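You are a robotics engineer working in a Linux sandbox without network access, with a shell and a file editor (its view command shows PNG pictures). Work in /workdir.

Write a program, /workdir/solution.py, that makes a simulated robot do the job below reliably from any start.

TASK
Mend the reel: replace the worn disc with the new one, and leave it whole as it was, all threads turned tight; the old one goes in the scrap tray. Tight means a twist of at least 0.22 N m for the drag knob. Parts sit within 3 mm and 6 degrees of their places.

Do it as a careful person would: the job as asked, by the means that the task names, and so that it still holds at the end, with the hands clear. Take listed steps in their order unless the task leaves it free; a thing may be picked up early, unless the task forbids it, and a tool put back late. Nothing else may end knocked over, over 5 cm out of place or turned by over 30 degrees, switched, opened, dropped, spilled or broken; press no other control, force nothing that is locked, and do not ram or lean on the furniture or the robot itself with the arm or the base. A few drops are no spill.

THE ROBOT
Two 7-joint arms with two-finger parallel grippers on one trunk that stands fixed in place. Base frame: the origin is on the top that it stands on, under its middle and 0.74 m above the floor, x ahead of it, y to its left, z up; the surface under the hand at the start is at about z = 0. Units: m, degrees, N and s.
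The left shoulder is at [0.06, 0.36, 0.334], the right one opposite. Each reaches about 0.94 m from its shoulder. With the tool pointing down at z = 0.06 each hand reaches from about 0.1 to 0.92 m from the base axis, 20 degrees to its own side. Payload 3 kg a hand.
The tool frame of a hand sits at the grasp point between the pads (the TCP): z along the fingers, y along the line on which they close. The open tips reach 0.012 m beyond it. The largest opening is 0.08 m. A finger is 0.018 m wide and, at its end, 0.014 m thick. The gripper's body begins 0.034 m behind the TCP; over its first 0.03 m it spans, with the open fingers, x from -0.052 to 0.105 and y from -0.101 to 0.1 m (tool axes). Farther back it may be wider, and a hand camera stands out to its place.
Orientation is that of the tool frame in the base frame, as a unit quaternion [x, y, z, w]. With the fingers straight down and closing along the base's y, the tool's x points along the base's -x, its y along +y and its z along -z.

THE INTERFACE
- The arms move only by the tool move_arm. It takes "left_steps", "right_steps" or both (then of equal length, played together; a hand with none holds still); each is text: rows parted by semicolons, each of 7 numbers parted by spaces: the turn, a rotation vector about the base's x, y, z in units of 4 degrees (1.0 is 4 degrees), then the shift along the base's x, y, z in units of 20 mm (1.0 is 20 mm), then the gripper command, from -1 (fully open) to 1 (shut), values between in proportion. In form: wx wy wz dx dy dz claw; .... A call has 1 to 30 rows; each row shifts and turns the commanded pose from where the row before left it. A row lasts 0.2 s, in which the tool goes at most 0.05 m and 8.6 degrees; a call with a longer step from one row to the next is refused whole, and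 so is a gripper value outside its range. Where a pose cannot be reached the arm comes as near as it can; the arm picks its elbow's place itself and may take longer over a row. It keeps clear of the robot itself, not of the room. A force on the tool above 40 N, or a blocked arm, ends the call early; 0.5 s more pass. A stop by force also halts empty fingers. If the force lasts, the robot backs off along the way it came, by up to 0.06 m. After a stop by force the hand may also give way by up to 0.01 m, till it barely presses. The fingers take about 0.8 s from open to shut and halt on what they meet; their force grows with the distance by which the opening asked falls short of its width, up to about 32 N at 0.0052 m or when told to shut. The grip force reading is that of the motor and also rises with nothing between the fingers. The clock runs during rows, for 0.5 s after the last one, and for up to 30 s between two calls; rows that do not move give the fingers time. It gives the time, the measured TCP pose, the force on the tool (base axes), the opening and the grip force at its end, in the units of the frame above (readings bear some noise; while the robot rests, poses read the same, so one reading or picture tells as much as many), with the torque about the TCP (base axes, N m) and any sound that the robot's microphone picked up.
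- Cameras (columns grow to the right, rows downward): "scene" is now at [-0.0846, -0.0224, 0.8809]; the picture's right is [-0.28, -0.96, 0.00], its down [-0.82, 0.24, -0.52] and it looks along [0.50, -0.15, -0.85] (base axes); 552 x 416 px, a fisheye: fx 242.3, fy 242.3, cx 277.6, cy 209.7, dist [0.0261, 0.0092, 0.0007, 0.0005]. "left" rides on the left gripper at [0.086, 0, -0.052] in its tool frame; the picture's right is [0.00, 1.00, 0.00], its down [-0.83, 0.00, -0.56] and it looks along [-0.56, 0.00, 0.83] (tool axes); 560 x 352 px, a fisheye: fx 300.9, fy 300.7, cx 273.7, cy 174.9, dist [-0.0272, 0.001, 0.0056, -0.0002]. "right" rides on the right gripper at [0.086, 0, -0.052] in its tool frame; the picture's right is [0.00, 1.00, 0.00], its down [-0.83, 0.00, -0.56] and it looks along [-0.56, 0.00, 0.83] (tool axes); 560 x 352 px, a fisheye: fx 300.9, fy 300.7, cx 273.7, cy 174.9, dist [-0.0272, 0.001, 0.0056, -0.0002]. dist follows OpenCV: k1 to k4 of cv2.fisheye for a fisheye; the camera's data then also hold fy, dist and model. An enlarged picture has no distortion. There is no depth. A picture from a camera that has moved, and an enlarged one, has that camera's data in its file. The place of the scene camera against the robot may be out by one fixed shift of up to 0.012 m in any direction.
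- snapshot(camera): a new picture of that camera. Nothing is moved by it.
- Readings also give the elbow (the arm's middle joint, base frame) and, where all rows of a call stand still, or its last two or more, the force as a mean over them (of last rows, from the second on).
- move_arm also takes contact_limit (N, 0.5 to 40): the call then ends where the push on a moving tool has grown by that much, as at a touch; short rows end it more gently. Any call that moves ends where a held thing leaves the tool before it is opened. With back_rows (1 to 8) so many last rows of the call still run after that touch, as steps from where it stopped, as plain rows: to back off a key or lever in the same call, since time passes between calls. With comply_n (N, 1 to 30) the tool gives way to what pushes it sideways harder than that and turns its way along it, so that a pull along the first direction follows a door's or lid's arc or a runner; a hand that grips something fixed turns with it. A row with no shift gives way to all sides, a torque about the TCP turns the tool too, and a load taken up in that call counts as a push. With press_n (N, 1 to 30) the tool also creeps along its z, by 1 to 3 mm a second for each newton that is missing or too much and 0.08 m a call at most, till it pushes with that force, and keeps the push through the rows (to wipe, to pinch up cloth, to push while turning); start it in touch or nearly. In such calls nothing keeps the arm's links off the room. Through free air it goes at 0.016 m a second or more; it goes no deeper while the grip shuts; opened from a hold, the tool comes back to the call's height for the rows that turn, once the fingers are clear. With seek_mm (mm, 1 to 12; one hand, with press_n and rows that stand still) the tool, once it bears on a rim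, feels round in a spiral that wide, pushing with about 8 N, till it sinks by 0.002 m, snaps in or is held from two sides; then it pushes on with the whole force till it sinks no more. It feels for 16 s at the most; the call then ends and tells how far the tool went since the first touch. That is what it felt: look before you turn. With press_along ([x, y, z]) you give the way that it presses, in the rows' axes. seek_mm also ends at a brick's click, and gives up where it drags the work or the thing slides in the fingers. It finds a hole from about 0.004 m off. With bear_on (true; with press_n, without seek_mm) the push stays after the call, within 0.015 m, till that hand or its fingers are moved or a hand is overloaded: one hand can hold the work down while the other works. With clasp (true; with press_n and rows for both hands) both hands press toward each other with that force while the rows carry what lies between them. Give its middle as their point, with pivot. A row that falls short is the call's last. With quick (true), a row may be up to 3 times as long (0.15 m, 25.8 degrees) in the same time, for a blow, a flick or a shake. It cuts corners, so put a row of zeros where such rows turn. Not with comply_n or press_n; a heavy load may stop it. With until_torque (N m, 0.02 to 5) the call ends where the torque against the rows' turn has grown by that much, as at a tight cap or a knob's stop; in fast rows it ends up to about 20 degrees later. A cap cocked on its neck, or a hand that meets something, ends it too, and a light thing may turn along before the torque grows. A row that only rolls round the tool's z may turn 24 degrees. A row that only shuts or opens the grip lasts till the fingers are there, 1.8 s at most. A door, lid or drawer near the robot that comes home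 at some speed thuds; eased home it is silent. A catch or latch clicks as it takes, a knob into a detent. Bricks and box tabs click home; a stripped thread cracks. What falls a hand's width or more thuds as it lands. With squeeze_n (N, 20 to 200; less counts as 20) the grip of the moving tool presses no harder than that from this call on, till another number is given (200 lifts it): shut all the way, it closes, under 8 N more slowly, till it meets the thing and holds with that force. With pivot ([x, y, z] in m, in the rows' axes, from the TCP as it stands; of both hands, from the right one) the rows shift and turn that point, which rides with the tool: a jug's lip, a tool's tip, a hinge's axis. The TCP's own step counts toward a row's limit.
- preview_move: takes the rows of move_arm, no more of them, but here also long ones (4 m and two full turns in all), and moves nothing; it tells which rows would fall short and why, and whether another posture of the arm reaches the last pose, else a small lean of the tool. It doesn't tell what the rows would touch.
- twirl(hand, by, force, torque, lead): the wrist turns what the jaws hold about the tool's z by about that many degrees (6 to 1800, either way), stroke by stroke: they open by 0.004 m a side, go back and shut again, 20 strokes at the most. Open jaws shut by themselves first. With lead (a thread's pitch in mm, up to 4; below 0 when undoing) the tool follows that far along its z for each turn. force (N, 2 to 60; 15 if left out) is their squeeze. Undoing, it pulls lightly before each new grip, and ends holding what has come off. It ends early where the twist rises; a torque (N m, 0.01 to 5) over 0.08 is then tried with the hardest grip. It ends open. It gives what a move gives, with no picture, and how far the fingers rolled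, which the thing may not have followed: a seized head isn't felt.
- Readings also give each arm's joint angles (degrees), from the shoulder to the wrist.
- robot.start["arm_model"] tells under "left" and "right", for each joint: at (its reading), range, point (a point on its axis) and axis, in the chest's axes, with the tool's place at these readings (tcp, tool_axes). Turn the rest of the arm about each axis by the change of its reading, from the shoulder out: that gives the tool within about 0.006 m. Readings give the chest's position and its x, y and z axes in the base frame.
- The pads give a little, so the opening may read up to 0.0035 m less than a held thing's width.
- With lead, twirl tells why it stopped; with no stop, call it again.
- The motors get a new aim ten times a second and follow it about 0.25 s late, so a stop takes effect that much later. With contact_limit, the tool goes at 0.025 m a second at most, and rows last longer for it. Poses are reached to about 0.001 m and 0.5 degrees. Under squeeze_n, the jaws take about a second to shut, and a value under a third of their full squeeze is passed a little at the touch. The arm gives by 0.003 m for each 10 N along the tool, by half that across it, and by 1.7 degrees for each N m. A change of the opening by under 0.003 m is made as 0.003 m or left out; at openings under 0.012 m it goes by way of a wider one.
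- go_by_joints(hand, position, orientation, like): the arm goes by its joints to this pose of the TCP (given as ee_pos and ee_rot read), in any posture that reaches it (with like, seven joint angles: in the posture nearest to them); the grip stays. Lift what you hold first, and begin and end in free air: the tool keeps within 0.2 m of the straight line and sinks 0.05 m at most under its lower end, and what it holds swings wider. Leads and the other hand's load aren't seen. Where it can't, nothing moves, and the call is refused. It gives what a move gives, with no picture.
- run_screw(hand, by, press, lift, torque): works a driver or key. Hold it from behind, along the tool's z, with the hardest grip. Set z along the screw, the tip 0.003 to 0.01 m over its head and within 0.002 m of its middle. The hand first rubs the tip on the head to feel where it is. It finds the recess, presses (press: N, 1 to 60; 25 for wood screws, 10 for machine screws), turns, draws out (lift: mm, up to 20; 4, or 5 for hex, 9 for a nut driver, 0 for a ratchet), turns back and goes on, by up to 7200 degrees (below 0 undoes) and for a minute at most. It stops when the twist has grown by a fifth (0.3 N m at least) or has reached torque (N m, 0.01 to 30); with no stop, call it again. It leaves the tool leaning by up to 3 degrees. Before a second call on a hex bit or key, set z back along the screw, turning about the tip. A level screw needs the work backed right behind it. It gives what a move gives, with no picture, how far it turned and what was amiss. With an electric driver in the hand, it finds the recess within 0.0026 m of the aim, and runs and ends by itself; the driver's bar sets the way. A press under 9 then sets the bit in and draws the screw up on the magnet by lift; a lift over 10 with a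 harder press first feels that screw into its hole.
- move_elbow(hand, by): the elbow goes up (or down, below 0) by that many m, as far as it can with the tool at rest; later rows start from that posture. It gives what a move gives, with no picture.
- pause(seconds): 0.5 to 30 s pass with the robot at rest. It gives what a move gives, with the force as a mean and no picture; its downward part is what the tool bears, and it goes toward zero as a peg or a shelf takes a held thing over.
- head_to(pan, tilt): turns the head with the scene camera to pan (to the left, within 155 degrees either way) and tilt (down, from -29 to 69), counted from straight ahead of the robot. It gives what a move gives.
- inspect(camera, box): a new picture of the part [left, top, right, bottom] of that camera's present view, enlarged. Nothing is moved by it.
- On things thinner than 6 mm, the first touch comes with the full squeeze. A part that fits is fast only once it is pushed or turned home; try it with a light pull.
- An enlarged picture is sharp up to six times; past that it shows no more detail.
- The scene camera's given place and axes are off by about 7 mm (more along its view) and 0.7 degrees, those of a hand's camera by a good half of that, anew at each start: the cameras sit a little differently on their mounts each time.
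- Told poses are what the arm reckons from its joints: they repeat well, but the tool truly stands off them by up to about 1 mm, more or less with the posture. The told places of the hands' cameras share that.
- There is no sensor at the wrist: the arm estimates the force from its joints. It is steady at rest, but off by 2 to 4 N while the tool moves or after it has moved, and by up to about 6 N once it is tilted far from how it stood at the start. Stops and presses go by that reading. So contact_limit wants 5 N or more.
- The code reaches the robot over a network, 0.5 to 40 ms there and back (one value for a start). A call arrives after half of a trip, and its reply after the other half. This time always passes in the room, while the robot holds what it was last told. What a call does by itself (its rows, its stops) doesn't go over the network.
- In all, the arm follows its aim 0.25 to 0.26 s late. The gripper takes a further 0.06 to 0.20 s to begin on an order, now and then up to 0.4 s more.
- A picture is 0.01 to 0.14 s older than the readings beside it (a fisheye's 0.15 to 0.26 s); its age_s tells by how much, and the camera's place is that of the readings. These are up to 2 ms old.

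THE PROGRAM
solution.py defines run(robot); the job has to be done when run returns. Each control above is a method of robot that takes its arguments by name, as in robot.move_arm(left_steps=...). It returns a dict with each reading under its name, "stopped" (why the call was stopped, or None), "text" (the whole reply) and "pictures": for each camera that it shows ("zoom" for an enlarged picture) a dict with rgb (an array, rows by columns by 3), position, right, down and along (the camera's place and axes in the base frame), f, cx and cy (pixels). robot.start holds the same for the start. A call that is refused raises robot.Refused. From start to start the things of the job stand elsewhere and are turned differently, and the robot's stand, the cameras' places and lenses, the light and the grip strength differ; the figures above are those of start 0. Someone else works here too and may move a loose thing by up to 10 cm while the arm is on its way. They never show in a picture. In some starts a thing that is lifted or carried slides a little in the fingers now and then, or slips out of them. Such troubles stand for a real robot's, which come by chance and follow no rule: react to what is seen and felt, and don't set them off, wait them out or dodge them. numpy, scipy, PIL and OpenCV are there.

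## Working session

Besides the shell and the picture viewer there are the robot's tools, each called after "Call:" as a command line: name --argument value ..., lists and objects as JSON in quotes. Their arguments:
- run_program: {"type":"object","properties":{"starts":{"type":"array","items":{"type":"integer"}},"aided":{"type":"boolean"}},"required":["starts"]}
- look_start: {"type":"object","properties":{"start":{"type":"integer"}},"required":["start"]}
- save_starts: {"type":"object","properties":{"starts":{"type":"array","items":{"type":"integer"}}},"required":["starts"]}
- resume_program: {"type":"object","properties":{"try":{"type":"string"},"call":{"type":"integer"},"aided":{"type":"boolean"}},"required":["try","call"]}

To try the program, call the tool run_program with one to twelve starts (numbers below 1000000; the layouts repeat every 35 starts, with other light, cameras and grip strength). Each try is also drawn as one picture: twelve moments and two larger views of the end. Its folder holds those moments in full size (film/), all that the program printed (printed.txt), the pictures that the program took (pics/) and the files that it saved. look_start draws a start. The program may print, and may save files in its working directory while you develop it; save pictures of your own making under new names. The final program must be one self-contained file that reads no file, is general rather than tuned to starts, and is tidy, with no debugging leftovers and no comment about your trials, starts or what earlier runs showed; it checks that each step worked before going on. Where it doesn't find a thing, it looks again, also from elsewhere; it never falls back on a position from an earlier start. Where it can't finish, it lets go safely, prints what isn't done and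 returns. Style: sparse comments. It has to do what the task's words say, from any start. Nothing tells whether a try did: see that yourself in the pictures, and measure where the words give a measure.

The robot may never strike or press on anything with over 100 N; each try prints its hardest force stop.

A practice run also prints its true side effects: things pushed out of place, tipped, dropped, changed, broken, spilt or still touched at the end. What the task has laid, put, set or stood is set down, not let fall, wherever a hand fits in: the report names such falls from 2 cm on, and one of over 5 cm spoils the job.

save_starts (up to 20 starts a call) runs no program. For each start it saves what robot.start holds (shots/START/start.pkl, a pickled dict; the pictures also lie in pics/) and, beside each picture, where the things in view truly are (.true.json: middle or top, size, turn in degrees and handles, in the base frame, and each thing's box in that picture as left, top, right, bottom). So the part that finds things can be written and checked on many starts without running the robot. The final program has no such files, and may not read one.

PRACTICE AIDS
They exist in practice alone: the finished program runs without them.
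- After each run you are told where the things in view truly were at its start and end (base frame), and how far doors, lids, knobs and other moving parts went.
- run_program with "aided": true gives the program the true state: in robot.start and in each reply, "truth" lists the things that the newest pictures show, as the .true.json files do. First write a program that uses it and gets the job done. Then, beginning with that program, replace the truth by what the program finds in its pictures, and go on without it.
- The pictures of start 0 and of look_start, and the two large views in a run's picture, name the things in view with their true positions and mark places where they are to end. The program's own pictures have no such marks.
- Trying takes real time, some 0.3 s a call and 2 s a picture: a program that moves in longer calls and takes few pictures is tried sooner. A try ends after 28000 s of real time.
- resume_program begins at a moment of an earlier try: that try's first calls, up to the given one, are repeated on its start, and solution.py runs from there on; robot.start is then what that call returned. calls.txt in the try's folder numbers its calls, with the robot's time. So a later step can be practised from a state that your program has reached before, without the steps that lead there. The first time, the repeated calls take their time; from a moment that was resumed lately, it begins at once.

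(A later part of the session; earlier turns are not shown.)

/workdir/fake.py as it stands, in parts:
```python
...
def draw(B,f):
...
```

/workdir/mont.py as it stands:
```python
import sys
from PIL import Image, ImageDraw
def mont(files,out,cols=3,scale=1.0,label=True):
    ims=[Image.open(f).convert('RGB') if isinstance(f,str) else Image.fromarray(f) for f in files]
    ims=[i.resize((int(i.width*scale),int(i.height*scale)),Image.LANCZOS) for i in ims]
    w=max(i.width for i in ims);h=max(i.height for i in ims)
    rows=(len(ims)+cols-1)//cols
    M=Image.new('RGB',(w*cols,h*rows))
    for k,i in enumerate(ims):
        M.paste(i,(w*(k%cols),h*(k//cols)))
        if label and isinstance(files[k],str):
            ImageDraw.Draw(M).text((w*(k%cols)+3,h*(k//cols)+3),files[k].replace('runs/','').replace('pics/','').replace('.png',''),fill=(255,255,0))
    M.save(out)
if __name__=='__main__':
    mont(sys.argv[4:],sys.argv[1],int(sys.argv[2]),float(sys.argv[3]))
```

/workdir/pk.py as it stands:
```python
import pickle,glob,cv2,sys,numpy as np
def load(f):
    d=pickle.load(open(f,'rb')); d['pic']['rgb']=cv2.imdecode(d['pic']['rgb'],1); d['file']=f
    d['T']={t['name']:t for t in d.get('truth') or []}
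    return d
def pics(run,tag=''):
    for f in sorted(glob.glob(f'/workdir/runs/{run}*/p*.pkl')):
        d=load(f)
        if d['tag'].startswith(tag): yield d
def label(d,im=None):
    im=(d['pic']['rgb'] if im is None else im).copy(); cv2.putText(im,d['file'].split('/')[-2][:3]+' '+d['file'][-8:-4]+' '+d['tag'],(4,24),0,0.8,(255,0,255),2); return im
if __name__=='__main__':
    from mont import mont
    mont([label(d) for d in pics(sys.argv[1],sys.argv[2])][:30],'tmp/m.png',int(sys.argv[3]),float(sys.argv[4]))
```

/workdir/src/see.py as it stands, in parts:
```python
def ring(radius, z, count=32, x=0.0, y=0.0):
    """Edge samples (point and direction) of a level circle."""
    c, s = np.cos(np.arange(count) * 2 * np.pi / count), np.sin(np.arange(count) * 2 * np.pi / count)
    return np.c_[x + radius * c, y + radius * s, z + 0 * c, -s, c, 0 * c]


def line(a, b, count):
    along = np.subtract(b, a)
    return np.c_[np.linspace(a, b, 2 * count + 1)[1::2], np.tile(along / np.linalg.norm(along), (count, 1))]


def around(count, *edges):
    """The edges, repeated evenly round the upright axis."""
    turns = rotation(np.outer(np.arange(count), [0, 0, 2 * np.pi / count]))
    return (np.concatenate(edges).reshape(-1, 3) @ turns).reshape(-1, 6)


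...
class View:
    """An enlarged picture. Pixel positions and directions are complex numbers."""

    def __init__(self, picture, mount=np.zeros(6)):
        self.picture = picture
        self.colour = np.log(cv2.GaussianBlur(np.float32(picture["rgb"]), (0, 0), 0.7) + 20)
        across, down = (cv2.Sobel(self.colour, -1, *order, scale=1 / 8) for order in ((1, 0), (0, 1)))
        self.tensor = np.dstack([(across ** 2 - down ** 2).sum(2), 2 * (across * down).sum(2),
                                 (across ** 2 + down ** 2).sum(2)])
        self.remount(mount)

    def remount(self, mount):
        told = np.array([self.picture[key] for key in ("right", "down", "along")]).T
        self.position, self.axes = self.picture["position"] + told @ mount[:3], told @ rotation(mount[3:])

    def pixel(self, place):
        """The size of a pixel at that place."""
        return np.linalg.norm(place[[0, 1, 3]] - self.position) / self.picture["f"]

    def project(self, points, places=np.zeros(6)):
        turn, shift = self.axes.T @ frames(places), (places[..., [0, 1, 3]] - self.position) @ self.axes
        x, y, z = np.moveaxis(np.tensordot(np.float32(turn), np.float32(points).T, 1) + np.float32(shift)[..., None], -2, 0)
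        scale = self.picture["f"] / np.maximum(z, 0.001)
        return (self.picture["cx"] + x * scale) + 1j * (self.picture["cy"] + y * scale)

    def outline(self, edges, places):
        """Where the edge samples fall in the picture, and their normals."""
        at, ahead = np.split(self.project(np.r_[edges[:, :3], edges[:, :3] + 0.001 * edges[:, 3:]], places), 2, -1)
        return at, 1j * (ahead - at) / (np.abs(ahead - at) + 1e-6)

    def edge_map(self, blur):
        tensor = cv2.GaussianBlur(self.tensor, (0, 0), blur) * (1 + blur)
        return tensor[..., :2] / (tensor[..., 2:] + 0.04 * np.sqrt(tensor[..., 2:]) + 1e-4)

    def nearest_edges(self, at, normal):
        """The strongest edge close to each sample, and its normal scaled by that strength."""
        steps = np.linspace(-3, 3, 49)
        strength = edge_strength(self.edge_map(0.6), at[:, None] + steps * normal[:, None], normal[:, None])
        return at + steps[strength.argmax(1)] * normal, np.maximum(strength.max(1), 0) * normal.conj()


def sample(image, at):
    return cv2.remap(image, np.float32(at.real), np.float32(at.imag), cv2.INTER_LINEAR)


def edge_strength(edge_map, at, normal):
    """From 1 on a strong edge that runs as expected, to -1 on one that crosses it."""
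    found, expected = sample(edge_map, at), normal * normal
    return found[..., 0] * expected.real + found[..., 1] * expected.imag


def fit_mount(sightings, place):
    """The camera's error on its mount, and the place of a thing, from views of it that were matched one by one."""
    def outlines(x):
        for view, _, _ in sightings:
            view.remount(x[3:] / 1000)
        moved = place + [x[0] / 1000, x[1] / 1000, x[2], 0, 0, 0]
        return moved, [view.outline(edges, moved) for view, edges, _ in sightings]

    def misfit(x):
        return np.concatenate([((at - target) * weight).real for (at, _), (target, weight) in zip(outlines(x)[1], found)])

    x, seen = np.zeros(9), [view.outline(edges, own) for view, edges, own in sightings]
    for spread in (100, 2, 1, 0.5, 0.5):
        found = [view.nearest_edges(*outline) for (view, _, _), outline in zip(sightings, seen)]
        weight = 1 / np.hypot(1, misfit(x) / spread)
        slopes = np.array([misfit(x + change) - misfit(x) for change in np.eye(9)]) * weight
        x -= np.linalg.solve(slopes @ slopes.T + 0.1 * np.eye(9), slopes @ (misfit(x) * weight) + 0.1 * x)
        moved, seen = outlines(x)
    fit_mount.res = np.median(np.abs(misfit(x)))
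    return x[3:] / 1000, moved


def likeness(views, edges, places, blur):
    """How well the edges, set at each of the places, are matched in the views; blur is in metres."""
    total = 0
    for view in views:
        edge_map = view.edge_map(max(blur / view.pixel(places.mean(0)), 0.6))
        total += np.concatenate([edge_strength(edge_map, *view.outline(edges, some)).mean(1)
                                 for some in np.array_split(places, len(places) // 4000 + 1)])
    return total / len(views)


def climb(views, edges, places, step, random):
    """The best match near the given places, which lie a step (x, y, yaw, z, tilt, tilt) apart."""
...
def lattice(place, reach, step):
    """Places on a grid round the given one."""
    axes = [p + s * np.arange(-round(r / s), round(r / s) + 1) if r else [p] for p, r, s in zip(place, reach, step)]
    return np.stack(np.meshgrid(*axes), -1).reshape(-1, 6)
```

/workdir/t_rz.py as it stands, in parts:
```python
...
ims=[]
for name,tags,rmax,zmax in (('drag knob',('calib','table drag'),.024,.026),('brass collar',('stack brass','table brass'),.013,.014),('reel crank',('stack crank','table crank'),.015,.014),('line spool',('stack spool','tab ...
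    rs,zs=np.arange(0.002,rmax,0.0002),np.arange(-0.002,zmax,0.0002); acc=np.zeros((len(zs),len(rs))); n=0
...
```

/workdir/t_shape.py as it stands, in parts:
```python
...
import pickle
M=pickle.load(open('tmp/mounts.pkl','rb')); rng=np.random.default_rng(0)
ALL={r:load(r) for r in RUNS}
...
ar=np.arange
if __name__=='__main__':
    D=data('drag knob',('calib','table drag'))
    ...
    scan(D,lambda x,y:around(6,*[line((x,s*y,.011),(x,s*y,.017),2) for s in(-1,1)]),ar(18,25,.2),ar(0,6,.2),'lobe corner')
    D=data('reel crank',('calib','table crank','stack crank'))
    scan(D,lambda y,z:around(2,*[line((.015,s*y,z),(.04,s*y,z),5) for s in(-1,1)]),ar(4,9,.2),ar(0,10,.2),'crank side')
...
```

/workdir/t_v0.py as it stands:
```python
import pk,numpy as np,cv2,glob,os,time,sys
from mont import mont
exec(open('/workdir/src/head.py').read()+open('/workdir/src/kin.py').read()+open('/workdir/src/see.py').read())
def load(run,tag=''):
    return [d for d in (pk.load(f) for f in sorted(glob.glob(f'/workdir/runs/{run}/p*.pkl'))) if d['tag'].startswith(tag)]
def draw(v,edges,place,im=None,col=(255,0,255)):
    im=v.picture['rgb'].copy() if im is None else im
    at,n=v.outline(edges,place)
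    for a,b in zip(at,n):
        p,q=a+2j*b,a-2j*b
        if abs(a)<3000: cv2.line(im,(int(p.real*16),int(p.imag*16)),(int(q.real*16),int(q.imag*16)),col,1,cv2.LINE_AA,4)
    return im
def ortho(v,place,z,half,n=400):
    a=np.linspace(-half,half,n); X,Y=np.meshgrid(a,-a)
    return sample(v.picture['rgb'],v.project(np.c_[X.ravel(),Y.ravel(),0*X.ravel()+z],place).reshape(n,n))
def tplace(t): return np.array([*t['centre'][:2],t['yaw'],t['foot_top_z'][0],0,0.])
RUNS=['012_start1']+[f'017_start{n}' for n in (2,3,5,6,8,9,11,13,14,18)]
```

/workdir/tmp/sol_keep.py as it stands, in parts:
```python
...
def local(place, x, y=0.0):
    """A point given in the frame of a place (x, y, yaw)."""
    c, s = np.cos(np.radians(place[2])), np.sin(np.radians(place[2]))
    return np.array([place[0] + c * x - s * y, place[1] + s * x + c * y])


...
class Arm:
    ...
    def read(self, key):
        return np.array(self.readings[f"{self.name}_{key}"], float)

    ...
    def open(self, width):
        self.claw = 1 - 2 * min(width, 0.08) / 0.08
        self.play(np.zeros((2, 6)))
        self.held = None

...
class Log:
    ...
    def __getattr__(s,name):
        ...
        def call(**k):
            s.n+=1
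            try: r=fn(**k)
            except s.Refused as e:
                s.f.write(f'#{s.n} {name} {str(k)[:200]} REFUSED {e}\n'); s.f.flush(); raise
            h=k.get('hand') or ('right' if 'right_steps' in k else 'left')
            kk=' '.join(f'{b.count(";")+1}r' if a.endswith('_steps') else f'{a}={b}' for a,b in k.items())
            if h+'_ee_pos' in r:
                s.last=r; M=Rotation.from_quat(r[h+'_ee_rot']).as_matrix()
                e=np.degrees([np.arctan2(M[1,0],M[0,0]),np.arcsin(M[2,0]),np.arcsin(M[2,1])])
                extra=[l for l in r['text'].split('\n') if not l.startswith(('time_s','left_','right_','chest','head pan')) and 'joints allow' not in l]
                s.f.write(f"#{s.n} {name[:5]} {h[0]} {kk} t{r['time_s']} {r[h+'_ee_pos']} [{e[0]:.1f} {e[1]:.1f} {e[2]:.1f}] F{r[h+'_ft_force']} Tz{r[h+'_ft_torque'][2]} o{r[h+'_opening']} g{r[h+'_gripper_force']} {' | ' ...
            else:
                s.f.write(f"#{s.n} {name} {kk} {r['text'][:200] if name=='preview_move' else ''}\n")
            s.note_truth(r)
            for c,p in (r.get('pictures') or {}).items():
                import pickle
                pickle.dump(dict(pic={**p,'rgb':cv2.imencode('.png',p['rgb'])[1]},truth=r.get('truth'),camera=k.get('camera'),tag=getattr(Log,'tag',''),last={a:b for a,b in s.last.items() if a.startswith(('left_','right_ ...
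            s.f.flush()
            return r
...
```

View /workdir/tmp/m.png

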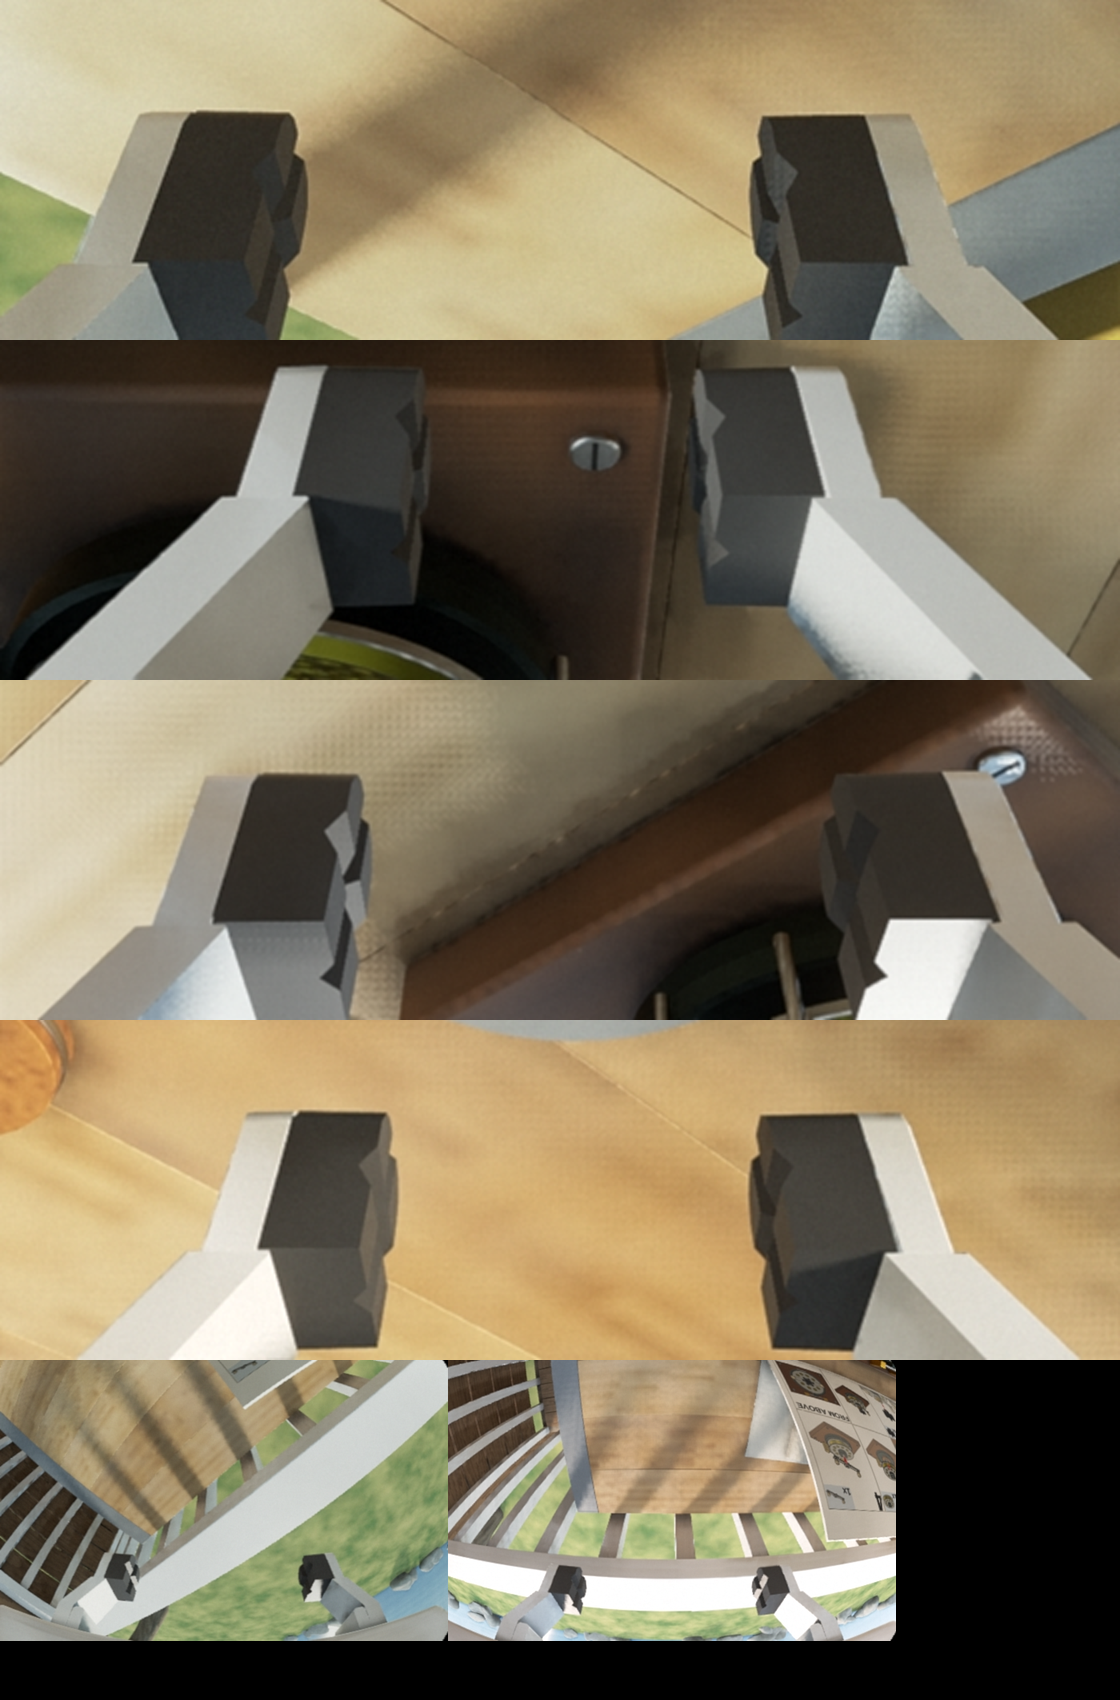

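```bash
cd /workdir && cat > t_fing.py <<'E'
exec(open('t_v0.py').read())
import pickle
M=pickle.load(open('tmp/mounts.pkl','rb')); rng=np.random.default_rng(0)
def toolview(d,m,hand='left'):
    R=Rotation.from_quat(d['last'][hand+'_ee_rot']).as_matrix(); p=d['pic']
    q=dict(p,position=(np.array(p['position'])-d['last'][hand+'_ee_pos'])@R,**{k:np.array(p[k])@R for k in ('right','down','along')})
    return View(q,m),d['last'][hand+'_opening']/2
def both(E,h): E=E+[0,h,0,0,0,0]; return np.r_[E,E*[1,-1,1,1,-1,1]]
if __name__=='__main__':
  D=[]
  for run in RUNS:
    for d in [d for d in load(run) if d['tag'].startswith(('stack','table br','table cr')) and d['camera']=='left'][:7]:
        v,h=toolview(d,M[run][0]); v.m=v.edge_map(0.7); v.colour=v.tensor=None; D.append((v,h))
  print(len(D),v.picture['position'],v.picture['along'])
  def scan(f,A,B,label):
    acc=np.zeros((len(A),len(B))); E=np.concatenate([f(a/1000,b/1000) for a in A for b in B])
    for v,h in D:
        at,n=v.outline(both(E,h),np.zeros(6)); acc+=edge_strength(v.m,at.reshape(2*len(A),-1),n.reshape(2*len(A),-1)).reshape(2,len(A),len(B),-1).mean((0,3))/len(D)
    P=np.argwhere((acc==ndimage.maximum_filter(acc,7))&(acc>0.15))
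    print(label,[(round(float(A[i]),1),round(float(B[j]),1),round(float(acc[i,j]),2)) for i,j in sorted(P.tolist(),key=lambda a:-acc[a[0],a[1]])[:4]])
  ar=np.arange
  scan(lambda x,z:line((x,.002,z),(x,.007,z),4),[8.8],ar(-22,15,.1),'across front')
  scan(lambda x,z:line((x,.002,z),(x,.007,z),4),[-8.8],ar(-10,0,.1),'across rear')
  scan(lambda a,b:line((.0088,a,.01),(.0088,b,-.006),6),ar(5,15,.1),ar(5,16,.1),'along')
  scan(lambda a,b:line((.008,a,-.007),(-.008,b,-.007),6),ar(-1,10,.1),ar(-1,10,.1),'top')
  scan(lambda a,b:line((.0088,a,-.008),(.0088,b,-.022),6),ar(6,18,.1),ar(14,30,.1),'slope')
E
python3 t_fing.py
```

```text
58 [ 8.71059465e-02  2.02678392e-05 -5.27262143e-02] [-5.62259303e-01 -7.22059334e-04  8.26981363e-01]
across front [(8.8, 9.2, 0.68), (8.8, -5.6, 0.41)]
across rear [(-8.8, -5.5, 0.33)]
along [(9.0, 9.4, 0.4), (14.3, 13.9, 0.28), (8.2, 15.1, 0.15)]
top [(7.4, 7.7, 0.37), (-1.0, -1.0, 0.26)]
slope []
```

```bash
cd /workdir && cat > t_fing2.py <<'E'
exec(open('t_fing.py').read().split("if __name__")[0])
F=np.r_[line((.0088,.002,.0092),(.0088,.013,.0092),7),line((.0088,.002,-.0056),(.0088,.008,-.0056),3),line((-.0088,.001,-.0055),(-.0088,.007,-.0055),4),
  line((.0088,.009,.009),(.0088,.0094,-.005),8),line((.0088,.0143,.009),(.0088,.0139,-.005),6),line((.008,.0074,-.007),(-.008,.0077,-.007),6)]
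D=[]; ims=[]
for run in RUNS:
    o=[]
    for d in [d for d in load(run) if d['tag'].startswith(('stack','table br','table cr')) and d['camera']=='left'][:7]:
        v,h=toolview(d,M[run][0]); st=[.001,.001,0,.001,0,0]
        p,s=climb([v],both(F,h),lattice(np.zeros(6),[.004,.004,0,.004,0,0],st),st,rng); o.append([*(p[[0,1,3]]@v.axes*1000),s])
        v.m=v.edge_map(0.7); D.append((v,h,p))
        if len(o)==3: ims.append(draw(v,both(F,h),p)[330:])
        v.colour=v.tensor=None
    print(run,np.mean(o,0).round(2),np.std(o,0).round(2))
def scan(f,A,B,label):
    acc=np.zeros((len(A),len(B))); E=np.concatenate([f(a/1000,b/1000) for a in A for b in B])
    for v,h,p in D:
        at,n=v.outline(both(E,h),p); acc+=edge_strength(v.m,at.reshape(2*len(A),-1),n.reshape(2*len(A),-1)).reshape(2,len(A),len(B),-1).mean((0,3))/len(D)
    P=np.argwhere((acc==ndimage.maximum_filter(acc,7))&(acc>0.15))
    print(label,[(round(float(A[i]),1),round(float(B[j]),1),round(float(acc[i,j]),2)) for i,j in sorted(P.tolist(),key=lambda a:-acc[a[0],a[1]])[:4]])
ar=np.arange
scan(lambda x,z:line((x,.002,z),(x,.007,z),4),[8.8],ar(-22,15,.1),'across front')
scan(lambda x,z:line((x,.002,z),(x,.007,z),4),[-8.8],ar(-10,0,.1),'across rear')
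scan(lambda a,b:line((.0088,a,.009),(.0088,b,-.005),6),ar(5,16,.1),ar(5,16,.1),'along')
scan(lambda a,b:line((.008,a,-.0055),(-.008,b,-.0055),6),ar(-3,10,.1),ar(-3,10,.1),'top')
scan(lambda a,b:line((.0088,a,-.007),(.0088,b,-.02),6),ar(6,18,.1),ar(14,32,.1),'slope')
mont(ims[:6],'tmp/m.png',2,1.2)
E
python3 t_fing2.py
```

```text
012_start1 [-0.33 -0.38 -0.44  0.79] [0.28 0.29 0.25 0.02]
017_start2 [-0.67  0.23  0.11  0.79] [0.2  0.31 0.22 0.02]
017_start3 [ 0.54 -0.05  0.48  0.62] [0.48 0.43 0.39 0.04]
017_start5 [-0.26 -0.36  0.25  0.65] [0.47 0.21 0.34 0.03]
017_start6 [0.67 0.55 0.45 0.63] [0.31 0.29 0.23 0.02]
017_start8 [ 1.09 -0.41 -0.36  0.64] [0. 0. 0. 0.]
017_start9 [-0.92 -0.3   0.27  0.65] [0.23 0.57 0.17 0.03]
017_start11 [ 0.69 -0.35 -0.17  0.81] [0.44 0.4  0.52 0.02]
017_start13 [-0.26  0.5  -0.04  0.72] [0.22 0.5  0.32 0.04]
017_start14 [-0.02 -0.25  0.06  0.8 ] [0.45 0.52 0.26 0.01]
017_start18 [ 0.2  -0.8  -0.92  0.79] [0. 0. 0. 0.]
across front [(8.8, 9.1, 0.87), (8.8, -5.8, 0.63)]
across rear [(-8.8, -5.6, 0.44)]
along [(9.3, 9.2, 0.93), (14.1, 14.2, 0.7), (8.3, 14.5, 0.23)]
top [(8.3, 8.3, 0.8), (-1.7, 0.3, 0.59), (-2.2, -0.4, 0.57), (-2.2, 4.5, 0.2)]
slope [(8.4, 16.7, 0.38), (16.0, 24.4, 0.31)]
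```

```bash
cd /workdir && cat > t_fing2.py <<'E'
exec(open('t_fing.py').read().split("if __name__")[0])
F=np.r_[line((.0088,.002,.0091),(.0088,.013,.0091),7),line((.0088,.002,-.0058),(.0088,.008,-.0058),4),line((-.0088,.001,-.0056),(-.0088,.007,-.0056),4),
  line((.0088,.0093,.009),(.0088,.0093,-.005),8),line((.0088,.0142,.009),(.0088,.0142,-.005),6),line((.008,.0083,-.0055),(-.008,.0083,-.0055),6)]
for run in ('017_start3','017_start9','017_start11'):
    print(run,(M[run][0]*1000).round(1))
    for d in [d for d in load(run) if d['tag'].startswith(('calib','stack','table br','table cr')) and d['camera']=='left'][:9]:
        v,h=toolview(d,M[run][0]); st=[.001,.001,0.3,.001,0.3,0]
        p,s=climb([v],both(F,h),lattice(np.zeros(6),[.004,.004,0,.004,0,0],st),st,rng)
        print(' ',d['tag'][:12].ljust(12),(v.picture['position']*1000).round(2),v.picture['along'].round(4),(p[[0,1,3]]@v.axes*1000).round(2),p[[2,4]].round(2),round(s,2),d['pic']['age_s'],round(v.picture['f'],1),v.picture['cx'],v.picture['cy'])
E
python3 t_fing2.py
```

```text
017_start3 [ 0.2 -1.4  2.5 -4.7 -0.5 -0.6]
  calib        [ 85.83  -0.71 -52.29] [-5.630e-01  4.000e-04  8.264e-01] [-0.42  0.08  1.46] [0.37 0.16] 0.56 0.2 554.6 279.0 292.0
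  calib        [ 86.3    0.75 -52.73] [-0.5622  0.0014  0.8271] [ 1.06 -0.3   0.53] [0.15 0.19] 0.49 0.197 554.6 279.0 292.0
  calib        [ 86.9   -0.25 -52.9 ] [-0.561   0.0019  0.8278] [ 0.13 -0.8   0.07] [-0.35 -0.22] 0.56 0.205 554.6 279.0 292.0
  stack brass  [ 86.79   0.75 -52.55] [-0.5624  0.0016  0.8268] [ 1.16 -0.74  0.42] [-0.26 -0.35] 0.7 0.222 546.6 278.9 242.6
  table brass  [ 85.6    0.64 -52.7 ] [-5.630e-01 -6.000e-04  8.264e-01] [0.79 0.3  0.77] [-0.42 -0.16] 0.64 0.213 503.8 279.1 279.6
  stack crank  [ 85.86   0.31 -52.44] [-5.632e-01  4.000e-04  8.264e-01] [0.73 0.07 1.05] [0.16 0.08] 0.69 0.216 546.6 278.9 242.6
  table crank  [ 85.8   -0.66 -52.66] [-5.634e-01  5.000e-04  8.262e-01] [-0.24  0.08  0.68] [0.25 0.44] 0.67 0.19 503.8 279.1 279.6
  stack spool  [ 86.58   0.33 -52.82] [-0.5618  0.0023  0.8273] [ 0.84 -0.71 -0.26] [0.22 0.21] 0.7 0.207 546.6 278.9 242.6
  stack worn d [ 86.36   0.26 -52.74] [-0.5641  0.      0.8256] [ 0.49 -0.12  0.08] [-0.24  0.12] 0.63 0.21 546.6 278.9 242.6
017_start9 [ 2.5 -3.6 -3.7 -1.1  3.5  2.1]
  calib        [ 85.72  -0.12 -52.33] [-0.5632  0.0014  0.8263] [-0.47  0.39  1.01] [ 0.31 -0.26] 0.54 0.214 554.6 279.0 292.0
  calib        [ 86.27   0.61 -52.63] [-5.614e-01  7.000e-04  8.275e-01] [ 0.24 -0.    0.58] [ 0.5  -0.15] 0.51 0.194 554.6 279.0 292.0
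  calib        [ 86.85  -0.25 -52.75] [-0.5628 -0.      0.8265] [-0.67 -0.3   0.11] [ 0.48 -0.07] 0.56 0.206 554.6 279.0 292.0
  stack brass  [ 86.1   -0.83 -52.73] [-0.5625  0.0019  0.8268] [-1.09  0.22  0.39] [-0.3  -0.29] 0.7 0.207 546.6 278.9 242.6
  table brass  [ 86.29  -0.9  -52.48] [-0.562   0.      0.8271] [-1.28 -0.33  0.43] [ 0.47 -0.11] 0.66 0.219 503.8 279.1 279.6
  stack crank  [ 85.7   -0.16 -52.8 ] [-0.5616  0.0012  0.8274] [-0.52  0.4   0.5 ] [ 0.18 -0.33] 0.75 0.206 546.6 278.9 242.6
  table crank  [ 86.21  -0.59 -52.63] [-5.635e-01 -4.000e-04  8.262e-01] [-0.99  0.1   0.6 ] [ 0.56 -0.05] 0.64 0.215 503.8 279.1 279.6
  stack spool  [ 86.    -0.59 -52.33] [-5.632e-01 -5.000e-04  8.263e-01] [-1.15  0.08  0.58] [-0.03 -0.2 ] 0.65 0.2 546.6 278.9 242.6
  stack worn d [ 87.71  -0.23 -52.15] [-5.633e-01 -1.000e-04  8.262e-01] [-0.76 -1.43 -0.31] [ 0.59 -0.08] 0.7 0.216 546.6 278.9 242.6
017_start11 [ 0.4  4.2 -7.5  2.  -1.4 -1.2]
  calib        [ 86.29  -1.   -52.34] [-0.5634  0.0019  0.8263] [-0.67 -0.22  0.58] [-0.21 -0.19] 0.75 0.248 554.6 279.0 292.0
  calib        [ 86.07   0.83 -52.65] [-0.5612 -0.0018  0.8277] [ 0.77 -0.16  0.34] [0.33 0.31] 0.71 0.251 554.6 279.0 292.0
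  calib        [ 87.03   0.39 -52.89] [-0.5623 -0.0023  0.8269] [ 0.41 -0.75 -0.47] [-0.75 -0.43] 0.79 0.245 554.6 279.0 292.0
  stack brass  [ 85.83  -0.38 -52.47] [-5.622e-01 -6.000e-04  8.271e-01] [-0.08  0.12  0.74] [0.08 0.16] 0.83 0.243 546.6 278.9 242.6
  table brass  [ 86.36   1.05 -52.74] [-0.5625 -0.002   0.8269] [ 1.13 -0.44 -0.58] [0.25 0.07] 0.83 0.244 503.8 279.1 279.6
  stack crank  [ 86.65   1.05 -52.44] [-0.5617 -0.0029  0.8274] [ 0.89 -0.86 -0.16] [-0.22 -0.27] 0.79 0.237 546.6 278.9 242.6
  table crank  [ 86.64   0.94 -52.41] [-0.5609 -0.0027  0.8279] [ 0.95 -0.72  0.27] [-0.    0.01] 0.81 0.252 503.8 279.1 279.6
  stack spool  [ 85.76   0.31 -52.73] [-5.614e-01 -2.000e-04  8.276e-01] [0.62 0.22 0.5 ] [0.05 0.2 ] 0.85 0.232 546.6 278.9 242.6
```

```bash
cd /workdir
python3 - <<'E'
s=open('src/see.py').read()
a=s.index('def fit_mount('); b=s.index('def likeness'); s=s[:a]+s[b:]
a=s.index('\n    def nearest_edges'); b=s.index('\n\ndef sample('); s=s[:a]+s[b:]
a=s.index('        self.remount(mount)'); b=s.index('    def pixel'); s=s[:a]+'\n'+s[b:]
s=s.replace('''picture, mount=np.zeros(6)):
        self.picture = picture''','''picture, position, axes):
        self.picture, self.position, self.axes = picture, position, axes''')
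open('src/see.py','w').write(s)
E
cat >> t_v0.py <<'E'
rng=np.random.default_rng(0)
def mirrored(*e): E=np.concatenate(e); return np.r_[E,E*[1,-1,1,1,-1,1]]
FING=np.r_[line((.0088,.002,.0091),(.0088,.013,.0091),7),line((.0088,.002,-.0058),(.0088,.008,-.0058),4),line((-.0088,.001,-.0056),(-.0088,.007,-.0056),4),
  line((.0088,.0093,.009),(.0088,.0093,-.005),8),line((.0088,.0142,.009),(.0088,.0142,-.005),6),line((.008,.0083,-.0055),(-.008,.0083,-.0055),6)]
def tool(d,h='left'): return np.array(d['last'][h+'_ee_pos']),Rotation.from_quat(d['last'][h+'_ee_rot']).as_matrix()
def told(p): return np.array(p['position']),np.array([p[k] for k in ('right','down','along')]).T
def fingercal(d,h='left'):
    t,R=tool(d,h); c,A=told(d['pic']); c,A=(c-t)@R,R.T@A; v=View(d['pic'],c,A); st=[.0015,.0015,0,.0015,0,0]
    p,s=climb([v],mirrored(FING+[0,d['last'][h+'_opening']/2,0,0,0,0]),lattice(np.zeros(6),[.015,.015,0,.015,0,0],st),st,rng)
    return c-p[[0,1,3]],A,s
def hview(d,m):
    t,R=tool(d,d['camera']); return View(d['pic'],t+R@m[0],R@m[1])
DISC=np.r_[ring(.0267,.01,32),ring(.0124,.01,20),ring(.0102,.01,12),ring(.0058,.009,12)]
SH={'drag knob':np.r_[ring(.0106,.0229,24),around(6,mirrored(line((.0125,.0036,.02),(.02,.0036,.02),3)),line((.0208,-.002,.02),(.0208,.002,.02),2))],
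'brass collar':np.r_[ring(.0102,.011,24),ring(.0058,.011,16),ring(.0106,.001,12)],
'reel crank':np.r_[ring(.0056,.009,10),ring(.0128,.009,16),around(2,mirrored(line((.015,.0064,.0052),(.04,.0064,.0052),4)),ring(.0082,.023,10,.05),ring(.005,.0265,6,.05))],
'line spool':np.r_[around(10,ring(.006,.0267,5,.034)),ring(.0508,.026,24),ring(.0168,.0397,16),ring(.006,.0397,8)],
'new disc':DISC,'worn disc':DISC}
PER={'drag knob':60,'reel crank':180,'line spool':36}
TAG={'drag knob':'drag knob','brass collar':'brass collar','crank':'reel crank','spool':'line spool','new disc':'new disc','worn disc':'worn disc'}
E
cat > t_acc.py <<'E'
exec(open('t_v0.py').read())
import collections
acc=collections.defaultdict(list)
for run in RUNS:
    D=load(run); C=[fingercal(d) for d in D if d['tag'].startswith(('stack','table brass')) and d['camera']=='left'][:4]; m=C[0]
    cal=[d for d in D if d['tag']=='calib']; T=tplace(cal[0]['T']['line spool']); u=np.round(local([0,0,-T[2]-90],*T[:2]),2); TT=local([0,0,T[2]+90],*u)
    st=[.002,.002,3,0,0,0]; e=[(climb([hview(d,m)],SH['line spool'],lattice(T,[.01,.01,0,0,0,0],st),st,rng)[0][:2]-TT)*1000 for d in cal]
    print(run,(m[0]*1000).round(1),np.std([c[0]*1000 for c in C],0).round(2),round(m[2],2),'spool',np.mean(e,0).round(1),np.mean([(x-np.mean(e,0))@tool(d)[1][:2,:2] for x,d in zip(e,cal)],0).round(1))
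    for d in D:
        k,_,n=d['tag'].partition(' ')
        if n in TAG and TAG[n] in d['T'] and d['camera']=='left' and k in('table','stack','gripped','carried','seated'):
            n=TAG[n]; T=tplace(d['T'][n]); v=hview(d,m); t,R=tool(d); w=np.degrees(np.arctan2(R[1,0],R[0,0]))
            st=np.array([.002,.002,4*(n in PER),0,0,0]); p,s=climb([v],SH[n],lattice(T,st*2,st),st,rng)
            st=np.array([.002,.002,4*(n in PER),.002,4,4]); q,s2=climb([v],SH[n],lattice(T,st*[2,2,0,2,0,0],st),st,rng)
            acc[n,k].append([*local([0,0,-w],*(p-T)[:2])*1000,p[2]-T[2],(q[3]-T[3])*1000,np.hypot(*q[4:]),s])
for k in sorted(acc): a=np.array(acc[k]); print(*k,len(a),a.mean(0)[:5].round(1),a.std(0)[:5].round(1),a[:,5].min().round(2),a[:,5].mean().round(2))
E
python3 t_acc.py
```

```text
012_start1 [ 86.6  -0.5 -57.3] [0.12 0.02 0.08] 0.81 spool [-0.2  0.2] [0.1 0.4]
017_start2 [ 85.1   3.3 -55.6] [0.08 0.05 0.03] 0.79 spool [-0.2 -0. ] [-0.1  0.3]
017_start3 [ 85.9  -0.3 -50.8] [0.26 0.12 0.12] 0.69 spool [-0.  -0.4] [ 0.2 -0.1]
017_start5 [ 85.2  -0.9 -50.9] [0.11 0.08 0.09] 0.71 spool [0.1 0.1] [-0.1  0.3]
017_start6 [ 84.8   1.5 -50.2] [0.15 0.03 0.19] 0.7 spool [-0.1 -0.3] [0.3 0.4]
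017_start8 [ 89.   -2.1 -50.6] [0. 0. 0.] 0.7 spool [-0.1  0.1] [-0.1 -0.4]
017_start9 [ 91.5   3.  -54.1] [0.13 0.12 0.1 ] 0.7 spool [0.  0.1] [ 0.3 -0.1]
017_start11 [ 87.2  -0.  -61.5] [0.29 0.19 0.26] 0.83 spool [-0.7  0.2] [-0.4 -0.3]
017_start13 [ 88.3  -3.8 -53.9] [0.04 0.11 0.06] 0.77 spool [-1.2  0.2] [ 0.4 -0.7]
017_start14 [ 94.2  -1.6 -58.8] [0.2  0.09 0.11] 0.8 spool [-0.1  0.1] [0. 0.]
017_start18 [ 88.8   2.  -56.2] [0. 0. 0.] 0.8 spool [-0.4  0.1] [-0.4 -0.6]
brass collar carried 11 [-0.1 -0.1  0.  -1.3  2. ] [0.8 0.4 0.  0.9 1.2] 0.51 0.62
brass collar gripped 13 [ 0.1 -0.1  0.  -1.   2. ] [0.4 0.6 0.  0.8 0.9] 0.47 0.53
brass collar seated 2 [-0.1  0.   0.  -1.6  1.8] [0.7 0.3 0.  0.1 0.4] 0.53 0.53
brass collar stack 13 [-0.1 -0.1  0.  -0.2  4.6] [0.6 0.4 0.  0.9 0.9] 0.51 0.57
brass collar table 11 [ 0.4 -0.1  0.  -2.5  5.2] [0.6 0.4 0.  1.4 1. ] 0.66 0.71
drag knob carried 13 [-1.4  0.1 -0.5 -0.7  2.1] [0.8 0.4 1.  0.7 1. ] 0.41 0.48
drag knob gripped 2 [-1.2  0.1  0.4 -0.6  1.7] [0.4 0.1 0.5 0.3 0.1] 0.42 0.45
drag knob seated 2 [-0.7 -0.3 -1.4 -0.7  1.8] [0.1 0.3 0.4 1.2 1. ] 0.4 0.46
drag knob table 13 [-0.3  0.  -0.4 -1.3  2. ] [0.6 0.4 0.5 1.5 0.9] 0.64 0.69
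line spool carried 11 [-0.3 -0.2 -0.1  0.4  0.3] [1.  0.3 0.3 0.5 0.2] 0.36 0.47
line spool gripped 14 [-0.3 -0.  -0.1  0.5  0.3] [0.6 0.4 0.3 0.3 0.2] 0.36 0.43
line spool seated 2 [-0.5  0.2  0.2  0.8  0.4] [0.1 0.1 0.  0.  0.2] 0.3 0.38
line spool stack 11 [ 0.1 -0.1 -0.2  0.5  0.5] [0.5 0.4 0.2 0.4 0.3] 0.81 0.83
line spool table 13 [-0.2  0.5 -0.1 -0.4  0.8] [0.9 2.  0.3 1.7 1.7] 0.12 0.8
new disc carried 6 [-0.5  0.   0.  -0.1  1.7] [0.3 0.3 0.  0.6 0.4] 0.7 0.77
new disc gripped 6 [ 0.  -0.3  0.  -0.7  2.1] [0.3 0.4 0.  0.6 0.4] 0.72 0.75
new disc seated 5 [ 0.1 -0.1  0.  -0.3  1.9] [0.2 0.6 0.  0.5 0.8] 0.61 0.62
new disc stack 5 [0.5 0.3 0.  2.  4.2] [0.3 0.2 0.  1.  3.4] 0.67 0.71
new disc table 6 [ 0.5 -0.3  0.  -2.   3.5] [0.4 0.5 0.  1.5 0.8] 0.67 0.73
reel crank carried 11 [-0.1 -0.  -0.2 -0.1  0.7] [0.8 0.4 0.4 0.5 0.5] 0.38 0.43
reel crank gripped 11 [-0.3  0.4 -0.4  0.1  1.3] [0.5 0.6 0.2 0.6 1.1] 0.31 0.37
reel crank seated 2 [ 0.2  0.4 -0.2  0.1  1.2] [0.3 0.5 0.2 0.5 0.3] 0.33 0.33
reel crank stack 11 [ 0.   0.1 -0.2  0.2  0.8] [0.4 0.5 0.2 0.7 0.3] 0.57 0.6
reel crank table 11 [ 0.1 -0.1 -0.2 -0.7  0.8] [0.4 0.5 0.2 1.2 0.4] 0.63 0.69
worn disc carried 6 [-0.3 -0.1  0.  -0.9  1.9] [0.6 0.3 0.  0.1 0.5] 0.75 0.79
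worn disc gripped 6 [-0.2 -0.1  0.  -1.2  2.8] [0.3 0.6 0.  1.  1. ] 0.58 0.6
worn disc stack 6 [ 0.3  0.2  0.  -1.5 11.3] [0.5 0.2 0.  1.7 1.5] 0.62 0.64
```

```bash
cd /workdir && cat > t_col.py <<'E'
exec(open('t_v0.py').read())
import collections
acc=collections.defaultdict(list)
PA={'drag knob':ring(.008,.022,8),'brass collar':np.r_[ring(.008,.011,4),ring(.008,.004,6),ring(0,.009,1)],'new disc':ring(.019,.01,8),'worn disc':ring(.019,.01,8),'reel crank':line((-.04,0,.006),(.04,0,.006),8),'line spool':ring(.045,.026,8),'scrap':ring(.03,0,8)}
for run in RUNS:
    D=load(run); m=fingercal([d for d in D if d['tag'].startswith('stack')][0])
    for d in D:
        if d['camera']!='left' or 'model' in d['pic'] or not d['tag'].startswith(('table','stack','gripped','carried')): continue
        v=hview(d,m); n=TAG[d['tag'].partition(' ')[2]]
        if n not in d['T']: continue
        for key,pa in ((n,PA[n]),)+((('hub '+n,PA['brass collar']),) if n!='brass collar' else ())+((('wood',ring(.06,0,12)),) if d['tag'].startswith('table') else ()):
            c=sample(v.colour,v.project(pa[:,:3],tplace(d['T'][n])[None]))[0]; w=c[:,0]-c[:,2]
            acc[key].append([np.median(w) if key=='wood' else w.mean(),np.median(c[:,1])])
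for k in sorted(acc): a=np.array(acc[k]); print(k,len(a),np.percentile(a[:,0],[0,5,50,95,100]).round(2),np.percentile(a[:,1],[0,5,50,95,100]).round(2))
E
python3 t_col.py
```

```text
brass collar 48 [0.32 0.34 0.88 1.24 1.32] [4.27 4.44 4.88 5.43 5.55]
drag knob 28 [-0.17 -0.15 -0.04  0.06  0.11] [3.87 4.01 4.25 5.03 5.28]
hub drag knob 28 [-0.1  -0.04  0.09  0.23  0.25] [3.67 3.83 4.11 4.33 4.74]
hub line spool 49 [-0.29 -0.23 -0.09  0.04  0.08] [3.85 3.99 4.19 4.33 4.46]
hub new disc 23 [-0.14 -0.07  0.05  0.17  0.19] [4.64 4.71 4.93 5.21 5.22]
hub reel crank 44 [-0.15 -0.11  0.03  0.18  0.23] [4.69 4.72 5.12 5.51 5.61]
hub worn disc 18 [-0.12 -0.12  0.01  0.11  0.15] [4.84 4.92 5.04 5.24 5.35]
line spool 49 [-0.16 -0.14 -0.05  0.11  0.13] [4.64 4.74 5.25 5.49 5.55]
new disc 23 [0.47 0.47 0.66 0.78 0.83] [4.5  4.5  4.81 5.18 5.19]
reel crank 44 [-0.16 -0.12  0.01  0.17  0.21] [4.68 4.76 5.08 5.33 5.36]
wood 54 [0.07 0.2  0.35 0.46 0.51] [4.65 4.86 5.06 5.27 5.29]
worn disc 18 [-0.12 -0.11  0.01  0.11  0.13] [4.24 4.26 4.38 4.53 4.69]
```

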